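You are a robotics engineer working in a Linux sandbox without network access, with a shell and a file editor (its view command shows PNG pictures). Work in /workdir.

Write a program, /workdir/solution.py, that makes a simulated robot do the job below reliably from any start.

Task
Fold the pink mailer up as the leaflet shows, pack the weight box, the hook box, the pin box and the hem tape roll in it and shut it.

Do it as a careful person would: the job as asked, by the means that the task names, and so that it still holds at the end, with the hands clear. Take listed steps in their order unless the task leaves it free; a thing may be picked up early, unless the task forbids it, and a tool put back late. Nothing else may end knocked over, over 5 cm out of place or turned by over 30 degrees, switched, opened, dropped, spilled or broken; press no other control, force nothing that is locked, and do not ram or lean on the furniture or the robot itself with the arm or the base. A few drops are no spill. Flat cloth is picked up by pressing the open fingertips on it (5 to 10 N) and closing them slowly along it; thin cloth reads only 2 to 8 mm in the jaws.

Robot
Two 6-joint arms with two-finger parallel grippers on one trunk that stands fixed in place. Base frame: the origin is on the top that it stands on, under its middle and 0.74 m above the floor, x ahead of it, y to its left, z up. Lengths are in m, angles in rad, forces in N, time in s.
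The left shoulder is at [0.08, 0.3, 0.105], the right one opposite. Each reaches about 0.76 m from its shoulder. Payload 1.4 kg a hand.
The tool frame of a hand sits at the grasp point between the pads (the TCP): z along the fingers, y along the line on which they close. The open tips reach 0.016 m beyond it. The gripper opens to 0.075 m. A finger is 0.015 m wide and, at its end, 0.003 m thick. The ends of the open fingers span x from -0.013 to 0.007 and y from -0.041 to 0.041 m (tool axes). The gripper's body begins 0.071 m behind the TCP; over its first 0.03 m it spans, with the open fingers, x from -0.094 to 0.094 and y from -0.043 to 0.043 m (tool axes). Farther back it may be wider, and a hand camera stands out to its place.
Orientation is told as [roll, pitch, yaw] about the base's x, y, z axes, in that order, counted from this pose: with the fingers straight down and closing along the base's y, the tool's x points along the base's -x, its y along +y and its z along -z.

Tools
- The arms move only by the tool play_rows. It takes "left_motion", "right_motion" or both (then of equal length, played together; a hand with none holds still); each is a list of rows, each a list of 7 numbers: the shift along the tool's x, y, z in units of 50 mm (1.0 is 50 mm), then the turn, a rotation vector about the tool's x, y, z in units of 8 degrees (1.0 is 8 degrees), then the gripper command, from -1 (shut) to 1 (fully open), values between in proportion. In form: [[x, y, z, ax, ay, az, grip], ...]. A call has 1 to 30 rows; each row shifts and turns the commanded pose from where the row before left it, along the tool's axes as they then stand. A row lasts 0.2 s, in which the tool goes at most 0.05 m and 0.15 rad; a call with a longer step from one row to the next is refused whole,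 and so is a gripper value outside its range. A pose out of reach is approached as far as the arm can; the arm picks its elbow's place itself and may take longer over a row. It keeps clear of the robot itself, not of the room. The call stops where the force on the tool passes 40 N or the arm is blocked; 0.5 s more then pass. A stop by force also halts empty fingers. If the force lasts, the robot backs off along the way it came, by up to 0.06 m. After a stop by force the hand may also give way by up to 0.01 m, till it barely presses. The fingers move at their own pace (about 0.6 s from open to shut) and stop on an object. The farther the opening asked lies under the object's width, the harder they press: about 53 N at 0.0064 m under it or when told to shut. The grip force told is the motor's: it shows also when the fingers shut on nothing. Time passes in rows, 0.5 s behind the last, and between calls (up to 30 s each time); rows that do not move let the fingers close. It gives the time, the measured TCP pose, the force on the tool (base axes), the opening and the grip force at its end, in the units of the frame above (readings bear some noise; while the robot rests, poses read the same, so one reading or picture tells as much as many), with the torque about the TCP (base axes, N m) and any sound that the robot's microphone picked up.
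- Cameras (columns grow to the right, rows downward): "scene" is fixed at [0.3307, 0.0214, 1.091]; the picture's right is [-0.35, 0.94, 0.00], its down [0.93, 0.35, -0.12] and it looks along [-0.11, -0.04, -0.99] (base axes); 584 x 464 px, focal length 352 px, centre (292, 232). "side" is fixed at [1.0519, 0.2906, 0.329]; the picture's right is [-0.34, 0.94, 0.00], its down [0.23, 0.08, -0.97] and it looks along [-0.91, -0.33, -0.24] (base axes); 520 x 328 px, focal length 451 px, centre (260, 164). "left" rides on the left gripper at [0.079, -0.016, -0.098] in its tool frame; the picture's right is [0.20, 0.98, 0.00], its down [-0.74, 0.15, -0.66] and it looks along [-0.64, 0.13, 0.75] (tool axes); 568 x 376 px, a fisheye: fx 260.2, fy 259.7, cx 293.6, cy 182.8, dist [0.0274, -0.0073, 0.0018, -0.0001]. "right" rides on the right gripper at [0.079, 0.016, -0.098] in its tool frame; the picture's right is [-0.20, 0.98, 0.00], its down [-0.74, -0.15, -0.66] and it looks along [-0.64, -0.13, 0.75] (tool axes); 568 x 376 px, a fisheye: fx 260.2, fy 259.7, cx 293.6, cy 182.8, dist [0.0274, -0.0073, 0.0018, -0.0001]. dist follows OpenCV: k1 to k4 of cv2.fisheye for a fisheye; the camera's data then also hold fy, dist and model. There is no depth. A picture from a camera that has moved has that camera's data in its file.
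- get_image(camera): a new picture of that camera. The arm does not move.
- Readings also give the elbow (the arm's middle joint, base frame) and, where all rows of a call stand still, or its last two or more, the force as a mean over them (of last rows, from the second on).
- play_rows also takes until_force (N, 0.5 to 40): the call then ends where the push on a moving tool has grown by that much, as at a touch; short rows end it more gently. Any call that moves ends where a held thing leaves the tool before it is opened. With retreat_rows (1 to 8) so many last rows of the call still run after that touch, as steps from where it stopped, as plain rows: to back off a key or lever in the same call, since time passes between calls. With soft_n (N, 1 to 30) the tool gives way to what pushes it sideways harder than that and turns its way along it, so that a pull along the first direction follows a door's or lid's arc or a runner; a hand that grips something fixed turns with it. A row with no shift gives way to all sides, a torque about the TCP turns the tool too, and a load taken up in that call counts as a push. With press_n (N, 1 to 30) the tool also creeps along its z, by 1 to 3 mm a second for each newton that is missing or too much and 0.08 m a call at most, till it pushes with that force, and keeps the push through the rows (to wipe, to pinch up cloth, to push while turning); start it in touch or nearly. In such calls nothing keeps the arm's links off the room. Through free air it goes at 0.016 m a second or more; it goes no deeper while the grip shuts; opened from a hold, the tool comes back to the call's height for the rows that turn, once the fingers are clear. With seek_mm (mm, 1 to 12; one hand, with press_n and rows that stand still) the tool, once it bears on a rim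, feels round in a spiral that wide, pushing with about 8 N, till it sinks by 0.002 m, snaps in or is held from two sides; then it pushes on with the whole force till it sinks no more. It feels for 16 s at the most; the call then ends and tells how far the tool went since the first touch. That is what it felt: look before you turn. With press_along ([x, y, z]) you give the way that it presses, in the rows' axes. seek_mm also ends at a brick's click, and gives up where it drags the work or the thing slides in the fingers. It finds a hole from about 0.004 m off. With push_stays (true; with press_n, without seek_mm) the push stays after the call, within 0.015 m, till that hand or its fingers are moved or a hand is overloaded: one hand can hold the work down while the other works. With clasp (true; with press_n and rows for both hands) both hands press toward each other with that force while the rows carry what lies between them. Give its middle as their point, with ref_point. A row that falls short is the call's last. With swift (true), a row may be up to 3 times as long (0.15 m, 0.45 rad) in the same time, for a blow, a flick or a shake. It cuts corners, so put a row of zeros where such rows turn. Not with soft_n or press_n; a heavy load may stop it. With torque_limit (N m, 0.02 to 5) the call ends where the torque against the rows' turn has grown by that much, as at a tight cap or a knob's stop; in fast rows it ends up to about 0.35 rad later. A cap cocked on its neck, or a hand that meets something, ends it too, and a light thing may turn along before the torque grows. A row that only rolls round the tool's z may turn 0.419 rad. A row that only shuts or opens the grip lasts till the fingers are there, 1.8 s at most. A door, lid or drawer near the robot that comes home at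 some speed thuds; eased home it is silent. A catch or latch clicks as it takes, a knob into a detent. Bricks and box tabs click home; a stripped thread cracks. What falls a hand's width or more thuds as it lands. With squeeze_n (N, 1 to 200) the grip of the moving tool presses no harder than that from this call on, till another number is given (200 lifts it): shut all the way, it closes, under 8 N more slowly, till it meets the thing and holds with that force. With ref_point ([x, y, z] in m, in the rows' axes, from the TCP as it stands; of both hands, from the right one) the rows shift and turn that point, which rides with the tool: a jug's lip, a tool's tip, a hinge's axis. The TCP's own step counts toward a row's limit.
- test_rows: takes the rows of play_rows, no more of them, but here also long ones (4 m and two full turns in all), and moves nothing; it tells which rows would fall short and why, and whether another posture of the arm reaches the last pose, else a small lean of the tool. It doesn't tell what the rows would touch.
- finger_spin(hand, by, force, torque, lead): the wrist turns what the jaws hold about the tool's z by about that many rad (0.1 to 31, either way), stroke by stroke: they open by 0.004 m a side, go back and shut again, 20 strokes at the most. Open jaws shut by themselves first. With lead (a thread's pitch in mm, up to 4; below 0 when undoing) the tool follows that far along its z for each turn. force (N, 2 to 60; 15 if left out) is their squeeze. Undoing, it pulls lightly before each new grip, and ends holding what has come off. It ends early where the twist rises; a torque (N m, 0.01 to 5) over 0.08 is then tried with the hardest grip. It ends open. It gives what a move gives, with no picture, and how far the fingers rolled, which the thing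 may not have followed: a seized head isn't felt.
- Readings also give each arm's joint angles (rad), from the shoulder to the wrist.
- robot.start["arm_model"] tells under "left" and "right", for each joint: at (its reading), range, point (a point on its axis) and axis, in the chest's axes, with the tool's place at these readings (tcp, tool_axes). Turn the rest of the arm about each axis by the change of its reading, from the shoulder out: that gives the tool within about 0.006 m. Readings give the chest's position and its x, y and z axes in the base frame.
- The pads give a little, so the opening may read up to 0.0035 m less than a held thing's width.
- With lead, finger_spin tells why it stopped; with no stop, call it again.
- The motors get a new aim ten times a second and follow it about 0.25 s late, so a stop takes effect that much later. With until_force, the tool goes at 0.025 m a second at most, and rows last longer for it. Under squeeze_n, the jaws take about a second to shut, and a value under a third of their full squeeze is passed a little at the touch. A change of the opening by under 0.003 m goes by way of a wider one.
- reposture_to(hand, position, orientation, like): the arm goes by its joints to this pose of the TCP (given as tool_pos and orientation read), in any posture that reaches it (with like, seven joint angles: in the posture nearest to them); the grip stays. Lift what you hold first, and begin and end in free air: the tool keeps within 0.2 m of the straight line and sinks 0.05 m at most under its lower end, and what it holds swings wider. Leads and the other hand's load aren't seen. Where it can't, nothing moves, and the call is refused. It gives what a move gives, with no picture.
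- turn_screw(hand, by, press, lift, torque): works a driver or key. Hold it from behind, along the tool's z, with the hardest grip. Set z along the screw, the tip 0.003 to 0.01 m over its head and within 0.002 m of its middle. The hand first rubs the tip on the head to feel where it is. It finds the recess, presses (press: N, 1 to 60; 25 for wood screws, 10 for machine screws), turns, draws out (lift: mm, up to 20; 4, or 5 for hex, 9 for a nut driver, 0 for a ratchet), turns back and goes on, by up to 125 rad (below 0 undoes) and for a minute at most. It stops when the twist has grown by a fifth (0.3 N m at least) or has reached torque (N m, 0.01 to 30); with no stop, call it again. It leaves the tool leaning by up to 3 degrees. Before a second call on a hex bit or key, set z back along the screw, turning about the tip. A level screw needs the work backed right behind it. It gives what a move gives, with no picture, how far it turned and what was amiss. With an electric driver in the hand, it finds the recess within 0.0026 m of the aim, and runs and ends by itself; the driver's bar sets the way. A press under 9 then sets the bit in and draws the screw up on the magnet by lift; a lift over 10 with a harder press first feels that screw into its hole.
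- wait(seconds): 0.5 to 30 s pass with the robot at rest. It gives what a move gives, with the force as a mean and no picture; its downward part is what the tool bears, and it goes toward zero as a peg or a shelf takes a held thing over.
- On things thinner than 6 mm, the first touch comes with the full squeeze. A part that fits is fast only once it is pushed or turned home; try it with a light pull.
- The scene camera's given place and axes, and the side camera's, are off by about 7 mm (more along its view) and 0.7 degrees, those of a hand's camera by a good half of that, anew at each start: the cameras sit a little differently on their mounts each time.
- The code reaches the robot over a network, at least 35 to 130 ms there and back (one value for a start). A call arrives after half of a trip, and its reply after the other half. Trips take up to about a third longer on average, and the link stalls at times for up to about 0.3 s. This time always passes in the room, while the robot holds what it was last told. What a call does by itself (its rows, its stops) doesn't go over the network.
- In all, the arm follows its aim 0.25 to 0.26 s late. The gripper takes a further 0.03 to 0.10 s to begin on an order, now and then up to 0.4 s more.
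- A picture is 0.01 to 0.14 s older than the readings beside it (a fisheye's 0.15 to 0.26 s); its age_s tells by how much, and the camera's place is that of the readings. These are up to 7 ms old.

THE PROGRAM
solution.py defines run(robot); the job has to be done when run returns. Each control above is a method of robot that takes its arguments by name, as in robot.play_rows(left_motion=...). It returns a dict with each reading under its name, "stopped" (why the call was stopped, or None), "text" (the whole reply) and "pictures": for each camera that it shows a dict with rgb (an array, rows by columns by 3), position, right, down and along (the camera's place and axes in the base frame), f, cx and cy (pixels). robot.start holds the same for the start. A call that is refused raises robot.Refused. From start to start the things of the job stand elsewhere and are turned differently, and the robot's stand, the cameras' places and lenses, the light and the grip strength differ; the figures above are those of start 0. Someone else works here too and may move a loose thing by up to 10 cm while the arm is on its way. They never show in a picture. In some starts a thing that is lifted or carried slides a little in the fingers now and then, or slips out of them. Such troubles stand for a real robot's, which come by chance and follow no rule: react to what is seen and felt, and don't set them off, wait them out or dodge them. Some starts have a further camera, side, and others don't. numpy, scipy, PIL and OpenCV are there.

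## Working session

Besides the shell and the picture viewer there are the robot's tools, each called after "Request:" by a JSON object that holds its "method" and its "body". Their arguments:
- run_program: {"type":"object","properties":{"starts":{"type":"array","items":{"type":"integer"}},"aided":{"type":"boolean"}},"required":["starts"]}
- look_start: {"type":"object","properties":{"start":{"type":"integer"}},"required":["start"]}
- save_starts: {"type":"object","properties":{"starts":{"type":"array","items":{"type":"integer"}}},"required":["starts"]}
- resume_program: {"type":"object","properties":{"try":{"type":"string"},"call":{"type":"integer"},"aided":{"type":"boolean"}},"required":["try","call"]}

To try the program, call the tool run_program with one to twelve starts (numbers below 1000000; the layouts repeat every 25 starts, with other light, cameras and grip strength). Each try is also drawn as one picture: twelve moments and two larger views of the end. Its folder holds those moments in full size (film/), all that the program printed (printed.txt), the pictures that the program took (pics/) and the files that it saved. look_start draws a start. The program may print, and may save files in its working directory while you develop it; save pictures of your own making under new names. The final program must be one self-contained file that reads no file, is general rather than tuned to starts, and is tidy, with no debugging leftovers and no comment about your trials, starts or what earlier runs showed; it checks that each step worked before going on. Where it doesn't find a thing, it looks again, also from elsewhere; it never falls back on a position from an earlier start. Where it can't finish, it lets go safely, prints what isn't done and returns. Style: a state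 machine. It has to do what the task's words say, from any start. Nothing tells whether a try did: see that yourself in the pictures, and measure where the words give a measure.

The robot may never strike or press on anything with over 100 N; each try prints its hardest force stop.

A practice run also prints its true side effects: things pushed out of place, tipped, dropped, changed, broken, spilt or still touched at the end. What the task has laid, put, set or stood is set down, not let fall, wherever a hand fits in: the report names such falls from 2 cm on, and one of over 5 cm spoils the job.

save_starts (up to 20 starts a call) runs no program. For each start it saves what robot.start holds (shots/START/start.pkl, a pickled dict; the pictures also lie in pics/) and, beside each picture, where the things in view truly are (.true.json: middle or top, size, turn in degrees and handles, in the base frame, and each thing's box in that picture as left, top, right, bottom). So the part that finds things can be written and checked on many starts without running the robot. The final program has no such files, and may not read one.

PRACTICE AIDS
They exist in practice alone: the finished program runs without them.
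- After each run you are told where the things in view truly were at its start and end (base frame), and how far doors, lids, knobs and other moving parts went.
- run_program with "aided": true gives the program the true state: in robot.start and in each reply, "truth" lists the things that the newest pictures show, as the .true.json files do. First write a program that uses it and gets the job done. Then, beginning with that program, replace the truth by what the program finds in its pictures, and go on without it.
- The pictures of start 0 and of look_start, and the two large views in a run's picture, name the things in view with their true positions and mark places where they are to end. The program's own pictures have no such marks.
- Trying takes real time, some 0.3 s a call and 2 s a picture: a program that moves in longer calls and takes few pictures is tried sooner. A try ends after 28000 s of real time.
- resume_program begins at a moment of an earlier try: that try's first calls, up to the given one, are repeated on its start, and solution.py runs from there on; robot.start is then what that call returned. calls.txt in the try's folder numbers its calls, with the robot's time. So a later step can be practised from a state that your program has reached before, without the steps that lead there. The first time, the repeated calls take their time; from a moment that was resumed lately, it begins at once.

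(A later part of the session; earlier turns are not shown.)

Request:
{"method": "resume_program", "body": {"try": "067_start29", "call": 199, "aided": true}}

```text
start 29: the program ran to its end; ended at 476 s after 103 calls; force stops 0; side effects: none; picture: runs/068_start29/film.png
truly, at the start (base frame, m): pink mailer middle [0.233, 0.035, 0.002], turned 45.0 degrees; weight box middle [0.544, 0.328, 0.014], turned -137.0 degrees; pink mailer inside top [0.231, 0.038, 0.003], turned 45.0 degrees; hook box middle [0.465, 0.264, 0.015], turned -144.0 degrees; pin box middle [0.593, 0.267, 0.014], turned -139.0 degrees; hem tape roll middle [0.514, 0.202, 0.015], turned -141.0 degrees; pink mailer right inner wall middle [0.376, 0.178, 0.002], turned to 0.0 degrees (shut 90.0, open 0.0); notions order tray middle [0.529, 0.265, 0.005], turned -141.0 degrees; pink mailer right wall top middle [0.351, 0.153, 0.002], turned to 0.0 degrees (shut 90.0, open 0.0); pink mailer right back ear middle [0.253, 0.19, 0.002], turned to 0.0 degrees (shut 90.0, open 0.0); pink mailer right outer wall middle [0.326, 0.128, 0.002], turned to 0.0 degrees (shut 90.0, open 0.0); pink mailer right lid wing middle [0.176, 0.25, 0.002], turned to 0.0 degrees (shut 90.0, open 0.0); pink mailer right front ear middle [0.388, 0.055, 0.002], turned to -0.0 degrees (shut 90.0, open 0.0); pink mailer left front ear middle [0.213, -0.119, 0.002], turned to -0.0 degrees (shut 90.0, open 0.0); pink mailer front wall middle [0.301, -0.033, 0.002], turned to 0.0 degrees (shut 90.0, open 0.0); pink mailer back wall middle [0.165, 0.104, 0.002], turned to -0.0 degrees (shut 90.0, open 0.0)
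truly, at the end (base frame, m): pink mailer middle [0.228, 0.013, 0.002], turned -75.0 degrees; weight box middle [0.544, 0.328, 0.014], turned -137.0 degrees; pink mailer inside top [0.231, 0.014, 0.003], turned -75.0 degrees; hook box middle [0.465, 0.264, 0.015], turned -144.0 degrees; pin box middle [0.593, 0.267, 0.014], turned -139.0 degrees; hem tape roll middle [0.514, 0.202, 0.015], turned -141.0 degrees; pink mailer left lid wing middle [0.293, 0.146, 0.122], turned to 0.1 degrees (shut 90.0, open 0.0); pink mailer right lid wing middle [0.351, -0.069, 0.123], turned to 0.9 degrees (shut 90.0, open 0.0); pink mailer right wall top middle [0.264, -0.121, 0.055], turned to 53.8 degrees (shut 90.0, open 0.0); pink mailer tuck flap middle [0.364, 0.05, 0.201], turned to -1.1 degrees (shut 90.0, open 0.0); pink mailer right inner wall middle [0.255, -0.089, 0.064], turned to 65.0 degrees (shut 90.0, open 0.0); pink mailer right outer wall middle [0.258, -0.102, 0.027], turned to 50.9 degrees (shut 90.0, open 0.0); pink mailer left back ear middle [0.239, 0.114, 0.034], turned to 89.5 degrees (shut 90.0, open 0.0); pink mailer left wall top middle [0.203, 0.105, 0.067], turned to 81.6 degrees (shut 90.0, open 0.0); pink mailer lid middle [0.322, 0.038, 0.121], turned to -25.2 degrees (shut 90.0, open 0.0); pink mailer right back ear middle [0.289, -0.072, 0.034], turned to 84.5 degrees (shut 90.0, open 0.0)
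truly, parts that move: pink mailer right inner wall turns from 90 (shut) to 0 (open) degrees: 0 at the start, 0 to 111.2 on the way, 65 at the end; pink mailer right wall top turns from 90 (shut) to 0 (open) degrees: 0 at the start, 0 to 97.9 on the way, 53.8 at the end; pink mailer right back ear turns from 90 (shut) to 0 (open) degrees: 0 at the start, -9.3 to 141.8 on the way, 84.5 at the end; pink mailer right outer wall turns from 90 (shut) to 0 (open) degrees: 0 at the start, -0.1 to 90.4 on the way, 50.9 at the end; pink mailer right lid wing turns from 90 (shut) to 0 (open) degrees: 0 at the start, 0 to 2.2 on the way, 0.9 at the end; pink mailer right front ear turns from 90 (shut) to 0 (open) degrees: -0 at the start, -71.1 to 170.2 on the way, 88.8 at the end; pink mailer left front ear turns from 90 (shut) to 0 (open) degrees: -0 at the start, -71.1 to 155.2 on the way, 89.5 at the end; pink mailer front wall turns from 90 (shut) to 0 (open) degrees: 0 at the start, 0 to 159 on the way, 86.4 at the end
```

Request:
{"method": "resume_program", "body": {"try": "067_start26", "call": 246, "aided": true}}

```text
start 26: the program ran to its end; ended at 516 s after 77 calls; force stops 0; side effects: hem mailer left side is still touched; hem mailer left inner is still touched; picture: runs/069_start26/film.png
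truly, at the start (base frame, m): pink mailer middle [0.127, -0.071, 0.002], turned 45.0 degrees; weight box middle [0.376, 0.249, 0.014], turned 64.0 degrees; pink mailer inside top [0.124, -0.068, 0.003], turned 45.0 degrees; hook box middle [0.427, 0.337, 0.015], turned 57.0 degrees; pin box middle [0.309, 0.288, 0.014], turned 62.0 degrees; hem tape roll middle [0.359, 0.377, 0.015], turned 60.0 degrees; notions order tray middle [0.368, 0.313, 0.005], turned 60.0 degrees; bobbin cover middle [0.516, 0.438, 0.018], turned 45.0 degrees; thread guide post middle [0.467, 0.481, 0.027], turned 45.0 degrees; bobbin case middle [0.58, 0.368, 0.007], turned 45.0 degrees; pin rack middle [0.52, 0.477, 0.009], turned 45.0 degrees; spool felt middle [0.563, 0.485, 0.015], turned 45.0 degrees; spool pin middle [0.516, 0.53, 0.051], turned 45.0 degrees; pink mailer right inner wall middle [0.27, 0.072, 0.002], turned to 0.0 degrees (shut 90.0, open 0.0); pink mailer front wall middle [0.195, -0.139, 0.002], turned to 0.0 degrees (shut 90.0, open 0.0); hem guide middle [0.664, 0.346, 0.008], turned 45.0 degrees
truly, at the end (base frame, m): pink mailer middle [0.26, 0.083, 0.002], turned -74.0 degrees; weight box middle [0.331, 0.288, 0.014], turned 47.0 degrees; pink mailer inside top [0.264, 0.084, 0.003], turned -74.0 degrees; hook box middle [0.407, 0.357, 0.015], turned 39.0 degrees; pin box middle [0.279, 0.345, 0.014], turned 45.0 degrees; hem tape roll middle [0.354, 0.415, 0.015], turned 42.0 degrees; pink mailer left inner wall middle [0.235, 0.171, 0.035], turned to 91.3 degrees (shut 90.0, open 0.0); pink mailer left outer wall middle [0.233, 0.177, 0.034], turned to 90.3 degrees (shut 90.0, open 0.0); pink mailer left back ear middle [0.27, 0.184, 0.035], turned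 to 89.8 degrees (shut 90.0, open 0.0); pink mailer left wall top middle [0.234, 0.173, 0.067], turned to 89.2 degrees (shut 90.0, open 0.0); pink mailer left front ear middle [0.198, 0.163, 0.035], turned to 89.8 degrees (shut 90.0, open 0.0); pink mailer right front ear middle [0.251, -0.019, 0.035], turned to 89.5 degrees (shut 90.0, open 0.0); pink mailer right wall top middle [0.287, -0.009, 0.067], turned to 80.6 degrees (shut 90.0, open 0.0); pink mailer right inner wall middle [0.286, -0.005, 0.036], turned to 98.7 degrees (shut 90.0, open 0.0); pink mailer right outer wall middle [0.288, -0.012, 0.034], turned to 89.6 degrees (shut 90.0, open 0.0); pink mailer front wall middle [0.197, 0.064, 0.034], turned to 86.0 degrees (shut 90.0, open 0.0)
truly, parts that move: pink mailer right inner wall turns from 90 (shut) to 0 (open) degrees: 0 at the start, 0 to 110.9 on the way, 98.7 at the end; pink mailer front wall turns from 90 (shut) to 0 (open) degrees: 0 at the start, 0 to 158.4 on the way, 86 at the end; pink mailer right outer wall turns from 90 (shut) to 0 (open) degrees: 0 at the start, 0 to 90.4 on the way, 89.6 at the end; pink mailer right front ear turns from 90 (shut) to 0 (open) degrees: -0 at the start, -69.6 to 159.2 on the way, 89.5 at the end; pink mailer right wall top turns from 90 (shut) to 0 (open) degrees: 0 at the start, 0 to 99.1 on the way, 80.6 at the end; pink mailer back wall turns from 90 (shut) to 0 (open) degrees: -0 at the start, -0.2 to 135.1 on the way, 86.6 at the end; pink mailer right back ear turns from 90 (shut) to 0 (open) degrees: 0 at the start, -1.6 to 141.5 on the way, 89.5 at the end; pink mailer left outer wall turns from 90 (shut) to 0 (open) degrees: 0 at the start, 0 to 90.6 on the way, 90.3 at the end
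```

```bash
cd /workdir; cat runs/068_start29/out.txt | cut -c1-220 | head -150; ls runs/068_start29; wc -l src/*.py
```

```text
['stopped', 'text', 't', 'left_tool_pos', 'left_orientation', 'left_wrist_force', 'left_ft_torque', 'left_finger_gap', 'left_gripper_force', 'left_joint angles', 'left_elbow', 'right_tool_pos', 'right_orientation', 'righ
roll in the left wall
   @ 7 199 335
   station 10 47 [290. -25.] 255 [24, 11, 0]
   way 2
   legs 0.0 [('right', '30>173 c2', [50.0, -67.0, 36.0], 4)]
  [204 t=340]  [288, -27] -104.0 tilt 0 fw=86 bw=60 lfe=87 lbe=79 rfe=96 rbe=79
   legs 0.0 [('right', '25>90 c-90', [95.0, 20.0, 26.0], 1)]
  [208 t=343]  [288, -27] -104.0 tilt 0 fw=86 bw=60 lfe=87 lbe=79 rfe=96 rbe=79
  [211 t=348]  [288, -27] -104.0 tilt 0 fw=86 bw=60 lid=-25 rfe=96 rbe=79
  [215 t=352]  [288, -27] -104.0 tilt 0 fw=86 bw=60 lid=-25 lbe=79 rfe=96 rbe=82
   stroke left 23 0 0 0 0 0 0 0 0 0 1 1 1 56>-89 c175 | 41>-85 c173 | 37>-62 c178 | 36>-13 c165 | 36>-16 c167 | 36>-9 c163
  [219 t=357]  [288, -27] -104.0 tilt 1 fw=86 bw=90 rfe=96 rbe=82
  [220 t=358] err [-0.7 -1.5 -3.8] load [ 1.6  0.1 -0.3] ff [0. 0. 0.] gap 0/0.0 [286, -30] -104.0 tilt 10 fw=86 bw=91 rfe=96 rbe=81 row=8
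  [221 t=360] err [ 0.7 -1.1 -2.6] load [-0.8 -0.5  0.8] ff [0. 0. 0.] gap 0/0.0 [286, -30] -104.0 tilt 10 fw=86 bw=91 rfe=96 rbe=81 row=8
  [222 t=362] err [ 0.6 -1.2 -4.3] load [0.1 0.1 0.7] ff [0. 0. 0.] gap 0/0.0 [286, -30] -104.0 tilt 10 bw=91 rfe=96 rbe=81 row=8
  [223 t=363] err [-0.1 -0.9 -4. ] load [0.6 0.1 0.7] ff [ 0.1 -0.   0.2] gap 0/0.0 [287, -28] -104.0 tilt 2 bw=90 low=8 lwt=5 liw=4 rfe=96 rbe=82
  [224 t=365] err [-2.1 -0.7 -6.2] load [ 1.4 -0.3  1.1] ff [ 0.5 -0.   0.4] gap 0/0.0 [287, -28] -104.0 tilt 1 bw=88 lbe=80 low=25 lwt=14 liw=12 rfe=96 rbe=83
  [225 t=366] err [ 0.8 -3.2 -4. ] load [ 0.8 -0.3  0.4] ff [1.  0.  0.3] gap 20/19.5 [284, -30] -102.0 tilt 1 lfe=87 lbe=87 low=59 lwt=10 liw=7 rfe=96 rbe=84
  [226 t=368] err [ 4.  -1.8  1.2] load [-0.2 -0.5 -0.5] ff [ 1.4 -0.  -0.2] gap 60/59.7 [283, -30] -102.0 tilt 1 lfe=89 lbe=89 low=86 lwt=9 liw=6 rfe=96 rbe=85
  [228 t=368] {'liw': -8, 'low': 8} [283, -30] -102.0 tilt 1 lfe=89 lbe=89 low=86 lwt=9 liw=6 rfe=96 rbe=85
  [229 t=370] err [-0.1 -3.4 -6.8] load [ 0.5 -0.7 -0.7] ff [ 2.  -0.  -1.9] gap 60/59.4 [282, -31] -101.0 tilt 1 lfe=90 lbe=90 low=90 lwt=36 liw=13 rfe=96 rbe=86
  [230 t=371] err [ 1.4 -5.8 -5.5] load [ 0.9  0.3 -1.7] ff [ 2.  -0.  -2.8] gap 58/58.4 [280, -32] -100.0 tilt 0 lfe=90 lbe=90 low=90 lwt=76 liw=11 rfe=96 rbe=87
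  [231 t=373] err [  2.6  -8.3 -10.7] load [-1.7 -1.  -1.1] ff [-0.1  0.  -4.8] gap 45/45.5 [280, -32] -100.0 tilt 0 bw=87 lfe=90 lbe=90 low=90 lwt=99 liw=38 rfe=96 rbe=86
  [232 t=374] err [ -2.5  -9.6 -12.3] load [-1.1  0.2 -3. ] ff [-0.9 -0.  -4. ] gap 36/34.3 [280, -33] -100.0 tilt 0 bw=87 lfe=90 lbe=90 low=90 lwt=99 liw=61 rfe=96 rbe=86
  [233 t=375] err [ -1.3 -10.   -6.8] load [-1.6  1.  -2.8] ff [-1.1  0.  -3.6] gap 33/36.3 [280, -32] -100.0 tilt 0 bw=87 lfe=90 lbe=90 low=89 lwt=95 liw=65 rfe=96 rbe=86
   ! 236 None ['heard: click, click']
  [242 t=388] {'liw': -9, 'lwt': 9} [282, -35] -101.0 tilt 0 bw=87 lfe=90 lbe=90 low=90 lwt=81 liw=98 rfe=96 rbe=86
roll in the right wall
   @ 8 242 388
   station 2 40 [230.  10.] 285 [32, 1, 0]
   way 6
   legs 0.0 [('left', '0>0 c-90', [-94.0, -25.0, 32.0], 3)]
  [246 t=392] {'liw': -9, 'lwt': 9} [282, -34] -101.0 tilt 0 lfe=90 lbe=90 low=90 lwt=81 liw=98 rfe=96 rbe=79
  [250 t=398] {'liw': -9, 'lwt': 9} [282, -34] -101.0 tilt 0 fw=86 bw=87 lid=-25 lfe=90 lbe=90 low=90 lwt=81 liw=98
  [255 t=408] {'liw': -9, 'lwt': 8} [283, -34] -100.0 tilt 0 fw=86 bw=87 lid=-25 lfe=90 lbe=90 low=90 lwt=82 liw=99
  [260 t=411] {'liw': -9, 'lwt': 8} [229, 12] -74.0 tilt 0 fw=86 bw=87 lid=-25 lfe=90 lbe=90 low=90 lwt=82 liw=99 rfe=96
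   stroke right 28 0 0 0 0 0 0 0 0 0 1 1 1 56>90 c-174 | 41>86 c-172 | 37>62 c-177 | 36>14 c-164 | 36>17 c-166 | 36>10 c-162
  [264 t=416] {'liw': -9, 'lwt': 8} [229, 12] -74.0 tilt 0 fw=86 bw=87 lfe=90 lbe=90 low=90 lwt=81 liw=99
  [265 t=418] err [ 0.7 -1.3 -2.3] load [0.6 0.7 0.9] ff [0. 0. 0.] gap 0/0.0 [229, 14] -74.0 tilt 10 fw=86 bw=87 lfe=90 lbe=90 low=90 lwt=81 liw=99
  [266 t=420] err [ 0.3 -1.4 -0.5] load [-0.2 -0.  -0.4] ff [0. 0. 0.] gap 0/0.0 [229, 14] -74.0 tilt 10 fw=86 bw=87 lfe=90 lbe=90 low=90 lwt=81 liw=99
  [267 t=421] err [ 1.5 -2.  -3. ] load [-2.   0.8 -0.5] ff [0. 0. 0.] gap 0/0.0 [229, 14] -74.0 tilt 10 fw=86 bw=87 lfe=90 lbe=90 low=90 lwt=81 liw=99
  [268 t=422] err [ 2.2 -2.1 -2.5] load [-3.1  1.  -1.1] ff [-0.1 -0.   0.2] gap 0/0.0 [229, 13] -74.0 tilt 1 fw=86 bw=87 lfe=90 lbe=90 low=90 lwt=82 liw=99 row=8 rwt=5 riw=4
  [269 t=424] err [ 4.  -0.2 -4.1] load [-3.2  0.1  0.3] ff [-0.5 -0.   0.4] gap 0/0.0 [230, 13] -74.0 tilt 1 fw=86 lfe=90 lbe=90 low=90 lwt=82 liw=99 rbe=79 row=29 rwt=10 riw=9
  [270 t=426] err [ 2.9 -0.4 -3.7] load [-3.9  0.  -1.5] ff [-1.   0.   0.3] gap 20/20.1 [229, 13] -74.0 tilt 1 fw=86 lfe=90 lbe=90 low=90 lwt=82 liw=99 rbe=86 row=59 rwt=8 riw=7
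  [271 t=427] err [ 0.2 -0.2  0.6] load [-3.7  0.7 -2.3] ff [-1.4  0.  -0.2] gap 60/60.4 [229, 13] -74.0 tilt 0 lfe=90 lbe=90 low=90 lwt=82 liw=99 rfe=96 rbe=89 row=86 rwt=7 riw=6
  [273 t=427] {'liw': -9} [229, 13] -74.0 tilt 0 lfe=90 lbe=90 low=90 lwt=82 liw=99 rfe=96 rbe=89 row=86 rwt=7 riw=6
  [274 t=429] err [ 1.1 -4.7 -4.2] load [-2.3  0.1 -2.5] ff [-2.   0.  -1.9] gap 60/60.4 [229, 13] -74.0 tilt 0 lfe=90 lbe=90 low=90 lwt=82 liw=99 rfe=96 rbe=90 row=90 rwt=31 riw=14
  [275 t=430] err [ 0.4 -4.7 -2.8] load [-3.   1.5 -5. ] ff [-2.   0.  -2.8] gap 58/58.1 [229, 13] -74.0 tilt 0 lfe=90 lbe=90 low=90 lwt=82 liw=99 rfe=96 rbe=90 row=90 rwt=73 riw=12
  [276 t=432] err [-2.2 -8.  -7.9] load [ 1.8 -0.7 -0.7] ff [ 0.1 -0.  -4.8] gap 45/45.5 [229, 13] -74.0 tilt 0 lfe=90 lbe=90 low=90 lwt=82 liw=99 rfe=89 rbe=89 row=89 rwt=98 riw=39
  [277 t=433] err [ 2.9 -8.  -8.2] load [ 0.9  0.6 -3.1] ff [ 0.9 -0.  -4. ] gap 36/36.0 [229, 14] -74.0 tilt 0 lfe=90 lbe=90 low=90 lwt=82 liw=99 rfe=90 rbe=90 row=89 rwt=98 riw=62
  [278 t=434] err [ 0.4 -7.6 -6.6] load [ 2.1 -0.6 -0.1] ff [ 1.1  0.  -3.6] gap 33/33.0 [230, 13] -74.0 tilt 0 lfe=90 lbe=90 low=90 lwt=82 liw=99 rfe=90 rbe=90 row=89 rwt=98 riw=64
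   stroke right 0 0 12>15 c-34
  [290 t=457] {'liw': -9, 'rwt': -25, 'riw': 31} [227, 13] -75.0 tilt 0 lfe=90 lbe=90 low=90 lwt=82 liw=99 rfe=89 rbe=85 row=51 rwt=54 riw=65
roll in the right wall
   @ 8 290 457
   in ['fold_flap', 'hold_for_flap', 'station']
  there is no room for the hands
  [297 t=468] {'liw': -8, 'rwt': -23, 'riw': 32} [228, 13] -75.0 tilt 0 fw=86 lfe=90 lbe=90 low=90 lwt=82 liw=98 rfe=89 rwt=54 riw=65
  [302 t=476] {'rwt': -23, 'riw': 31} [228, 13] -75.0 tilt 0 lid=-25 lbe=90 lwt=82 rbe=84 row=51 rwt=54 riw=65
LEFT ['roll in the right wall']
  [302 t=476] END [228, 13] -75.0 tilt 0 fw=86 bw=87 lid=-25 lfe=90 lbe=90 low=90 lwt=82 liw=98 rfe=89 rbe=84 row=51 rwt=54 riw=65
     [('weig', [-222, 387, 14], 0), ('hook', [-181, 294, 15], 0), ('pin ', [-151, 418, 14], 0), ('hem ', [-109, 325, 15], 0)]
calls.txt
film
film.png
log.pkl
looks.pkl
out.txt
pics
printed.txt
solution.py
   102 src/a_geometry.py
    10 src/ang.py
   148 src/b_arm.py
   135 src/c_mailer.py
   259 src/d_motion.py
   355 src/d_sight.py
   140 src/d_things.py
    69 src/dev_job.py
    73 src/dev_rig.py
   128 src/e_plan.py
   311 src/f_job.py
    49 src/fake.py
   714 src/g_job.py
     9 src/lg.py
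    18 src/lib.py
    14 src/pv.py
    13 src/t.py
     7 src/t1.py
    13 src/t10.py
    27 src/t2.py
     8 src/t3.py
    30 src/t4.py
    35 src/t5.py
    31 src/t6.py
    11 src/t7.py
    13 src/t8.py
    13 src/t9.py
    27 src/te.py
    15 src/tl.py
    70 src/v0.py
     9 src/v1.py
    29 src/v2.py
    36 src/v3.py
     4 src/v4.py
    27 src/v5.py
    22 src/x1.py
    17 src/x2.py
    20 src/x3.py
     2 src/x4.py
     2 src/x5.py
     4 src/x6.py
     4 src/x7.py
  3023 total
```

```bash
cd /workdir; cat runs/069_start26/out.txt | cut -c1-220 | head -100; cat /tmp/f1.py
```

```text
['stopped', 'text', 't', 'left_tool_pos', 'left_orientation', 'left_wrist_force', 'left_ft_torque', 'left_finger_gap', 'left_gripper_force', 'left_joint angles', 'left_elbow', 'right_tool_pos', 'right_orientation', 'righ
roll in the right wall
   @ 8 246 411
   station 6 41 [270.  70.] 285 [29, 1, 0]
   way 12
   legs 2.0 [('left', '30>90 c-90', [-94.0, 25.0, 32.0], 5)]
  [250 t=414] {'rfe': 12} [254, -66] -113.0 tilt 0 lfe=90 lbe=90 low=90 lwt=90 liw=89 llw=5 rfe=78 rbe=79
  [254 t=422]  [254, -66] -113.0 tilt 0 fw=86 bw=87 lid=-13 lfe=90 lbe=90 low=90 lwt=90 liw=89 llw=5
  [259 t=426]  [256, -61] -114.0 tilt 0 fw=86 bw=87 lid=-13 lfe=90 lbe=90 low=90 lwt=90 liw=91 llw=5
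  [263 t=430]  [269, 75] -75.0 tilt 2 fw=86 bw=87 lid=-13 lfe=90 lbe=90 low=90 lwt=90 liw=91 llw=5 rbe=79
   stroke right 42 0 0 0 0 0 0 0 0 3 8 1 9 58>74 c173 | 46>68 c177 | 37>61 c-178 | 36>13 c-166 | 36>15 c-167 | 36>8 c-164
  [267 t=436]  [266, 76] -74.0 tilt 0 fw=86 bw=87 lfe=90 lbe=90 low=90 lwt=90 liw=90 llw=5
  [268 t=437] err [-0.2 -0.6 -2.8] load [0.1 0.4 1.4] ff [0. 0. 0.] gap 0/0.0 [261, 83] -75.0 tilt 7 fw=86 bw=87 lfe=90 lbe=90 low=90 lwt=90 liw=91 llw=5
  [269 t=439] err [-0.6 -0.7 -1.9] load [1.8 0.3 2.5] ff [0. 0. 0.] gap 0/0.0 [261, 83] -75.0 tilt 7 fw=86 bw=87 lfe=90 lbe=90 low=90 lwt=90 liw=91 llw=5
  [270 t=441] err [-1.2 -1.7 -1.8] load [-0.2  1.6  0.4] ff [0. 0. 0.] gap 0/0.0 [261, 83] -75.0 tilt 7 bw=87 lfe=90 lbe=90 low=90 lwt=90 liw=91 llw=5
  [271 t=442] err [ 0.5 -0.6 -2.1] load [-1.   1.4  0.3] ff [-0.1 -0.   0.2] gap 0/0.0 [261, 81] -75.0 tilt 1 bw=87 lfe=90 lbe=90 low=90 lwt=90 liw=90 llw=5 row=8 rwt=5 riw=4
  [272 t=444] err [ 1.   0.1 -3.2] load [-0.8  0.3  1.1] ff [-0.5 -0.   0.4] gap 0/0.0 [261, 81] -75.0 tilt 1 bw=87 lfe=90 lbe=90 low=90 lwt=90 liw=90 llw=5 row=29 rwt=10 riw=9
  [273 t=445] err [-1.4 -1.1 -2. ] load [-0.4  0.4  1.1] ff [-1.   0.   0.3] gap 20/19.7 [261, 81] -75.0 tilt 1 lfe=90 lbe=90 low=90 lwt=90 liw=90 rbe=86 row=60 rwt=8 riw=7
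  [274 t=447] err [-2.6 -2.4  0.6] load [-1.8  1.  -0.8] ff [-1.4 -0.  -0.2] gap 60/59.9 [261, 81] -75.0 tilt 1 lfe=90 lbe=90 low=90 lwt=90 liw=90 rfe=89 rbe=89 row=86 rwt=7 riw=6
  [276 t=447]  [261, 81] -75.0 tilt 1 lfe=90 lbe=90 low=90 lwt=90 liw=90 rfe=89 rbe=89 row=86 rwt=7 riw=6
  [277 t=449] err [ 3.  -2.2 -6.1] load [-2.7  0.1 -2. ] ff [-2.   0.  -1.9] gap 60/59.6 [262, 81] -75.0 tilt 0 lfe=90 lbe=90 low=90 lwt=90 liw=90 rfe=90 rbe=90 row=90 rwt=40 riw=13
  [278 t=450] err [1.1 3.4 0.9] load [-2.9 -0.1 -4.7] ff [-2.   0.  -2.8] gap 58/57.5 [262, 81] -75.0 tilt 0 lfe=90 lbe=90 low=90 lwt=90 liw=90 rfe=90 rbe=90 row=90 rwt=73 riw=11
   ! 279 None ['right hand out of reach, approached as far as the arm can: row 5 (row 5: the arm would meet the other arm; short by 0.006 m and 0.105 rad)']
   in ['fold_flap', 'together', 'play']
  the arm was held up: right hand out of reach, approached as far as the arm can
  [286 t=458] OFF [-42.9   6.8] -34.4 {'rwt': -24, 'row': -54, 'riw': -19} [260, 76] -75.0 tilt 0 lfe=90 lbe=90 low=90 lwt=89 liw=90 rfe=88 rbe=88 row=76 rwt=83 riw=21
  [291 t=472]  [260, 76] -75.0 tilt 0 bw=87 lid=-13 lfe=90 lbe=90 low=90 lwt=89 liw=90 llw=5
roll in the right wall
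   @ 8 291 472
   station 1 34 [267.9  79.7] 283 [32, 2, 0]
   legs 1.0 [('left', '30>90 c-90', [-94.0, 25.0, 32.0], 1)]
  [295 t=479]  [260, 76] -75.0 tilt 0 fw=86 bw=87 lid=-13 lfe=90 lbe=90 low=90 lwt=89 liw=90 llw=5
  [300 t=484]  [258, 75] -76.0 tilt 0 fw=86 bw=87 lid=-13 lfe=90 lbe=90 low=90 lwt=89 liw=91 llw=5 rbe=84
   stroke right 31 0 0 0 1 1 1 3 1 3 63>75 c171 | 46>67 c176 | 48>50 c170 | 45>46 c172 | 36>11 c-167 | 36>14 c-168 | 36>7 c-165
  [304 t=490] {'riw': -10} [259, 75] -76.0 tilt 0 lfe=90 lbe=90 low=90 lwt=89 liw=91 rfe=88 rbe=84 row=50 rwt=56 riw=15
  [305 t=491] err [  4.3  -7.2 -11.3] load [-2.3  2.7  2.9] ff [0. 0. 0.] gap 75/75.0 [259, 75] -76.0 tilt 0 lfe=90 lbe=90 low=90 lwt=89 liw=91 rfe=88 rbe=84 row=50 rwt=57 riw=15
  [306 t=492] err [-0.6 -9.9 -6.5] load [-6.9  4.5  0.2] ff [-3.1  0.  -0.3] gap 60/59.8 [259, 75] -76.0 tilt 0 lfe=90 lbe=90 low=90 lwt=89 liw=91 rfe=88 rbe=86 row=60 rwt=62 riw=16
  [307 t=493] err [ -0.8 -11.3 -10.3] load [-4.6  3.3  1.2] ff [-3.4  0.  -1.2] gap 59/59.8 [259, 75] -76.0 tilt 0 lfe=90 lbe=90 low=90 lwt=89 liw=91 rfe=88 rbe=87 row=69 rwt=64 riw=16
  [308 t=494] err [  1.5 -13.2 -14.3] load [-1.5  0.9 -0.2] ff [-2.7 -0.  -2.4] gap 59/59.8 [259, 75] -76.0 tilt 0 lfe=90 lbe=90 low=90 lwt=89 liw=91 rfe=89 rbe=89 row=85 rwt=75 riw=18
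  [309 t=496] err [  2.3 -14.7 -16.8] load [-1.1  1.   0.8] ff [-2.3 -0.  -2.7] gap 59/58.9 [259, 75] -76.0 tilt 0 lfe=90 lbe=90 low=90 lwt=89 liw=91 rfe=89 rbe=89 row=87 rwt=83 riw=20
  [310 t=497] err [  2.9 -15.4 -17. ] load [-0.7  0.8 -0.5] ff [-2.  -0.  -2.8] gap 58/58.1 [259, 75] -76.0 tilt 0 lfe=90 lbe=90 low=90 lwt=89 liw=91 rfe=89 rbe=89 row=86 rwt=88 riw=22
  [311 t=499] err [  4.9 -16.1 -21.5] load [ 1.2 -0.6  2. ] ff [ 0.1 -0.  -4.8] gap 45/45.8 [259, 75] -76.0 tilt 0 lfe=90 lbe=90 low=90 lwt=89 liw=91 rfe=89 rbe=89 row=89 rwt=98 riw=52
  [312 t=501] err [  5.2 -17.  -13.9] load [ 0.5  2.3 -3.6] ff [ 0.9  0.  -4. ] gap 36/36.3 [259, 75] -76.0 tilt 0 lfe=90 lbe=90 low=90 lwt=89 liw=91 rfe=90 rbe=90 row=90 rwt=99 riw=60
   ! 313 stopped in row 1 (right hand): the held thing left the tool; the commanded pose is now the measured one ['stopped in row 1 (right hand): the held thing left the tool; the commanded pose is now the measured one']
  [314 t=503] err [  5.8 -10.   -4.4] load [ 0.9  2.7 -4.2] ff [ 1.1 -0.  -3.6] gap 33/33.0 [261, 76] -75.0 tilt 0 lfe=90 lbe=90 low=90 lwt=89 liw=91 rfe=89 rbe=89 row=89 rwt=84 riw=79
   ! 318 None ['heard: click, click']
  [323 t=516] {'rwt': 9, 'riw': -9} [260, 83] -74.0 tilt 0 fw=86 lfe=90 lbe=90 low=90 lwt=89 liw=91 rfe=90 row=90 rwt=81 riw=99
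LEFT []
  [323 t=516] END [260, 83] -74.0 tilt 0 fw=86 bw=87 lid=-13 lfe=90 lbe=90 low=90 lwt=89 liw=91 llw=5 rfe=90 rbe=90 row=90 rwt=81 riw=99
     [('weig', [-177, 125, 14], 0), ('hook', [-223, 217, 15], 0), ('pin ', [-247, 90, 14], 0), ('hem ', [-293, 182, 15], 0)]
__name__='x'; exec(open('/workdir/src/tl.py').read())
# f1.py run side a b
run,s,a,b=sys.argv[1],sys.argv[2],int(sys.argv[3]),int(sys.argv[4]); s='left' if s=='l' else 'right'
L=load(run)
for x in L:
    if a<=x['n']<=b and x['name']=='play_rows' and f'{s}_motion' in x['kw']:
        _,rig,m,t=state_of(x); A=x['angles']; o,w,i=[A[n] for n in flap_parts(s)]
        foot=98+65.5*cosd(o)+7*cosd(o+w)+66.7*cosd(o+w+i); z=1.5+65.5*sind(o)+7*sind(o+w)+66.7*sind(o+w+i)
        R=m.frame.R.T@rig.pose(s).R
        print(x['n'],f"{o:.0f} {w:.0f} {i:.0f} tab {foot:.1f} {z:.1f} bw {A['back wall']:.0f} fw {A['front wall']:.0f} e {A[s+' front ear']:.0f} {A[s+' back ear']:.0f} t{t['tilt']:.0f} tip",(m.frame.local(rig.pose(s)(TIP))*[END[s],1,1]).round().astype(int),'g%.1f/%.0f'%(rig.gap(s),rig.told[s].gap),'F',(m.frame.R.T@rig.load(s)*[END[s],1,1]).round().astype(int),describe(R),x['r'].get('heard',''))
```

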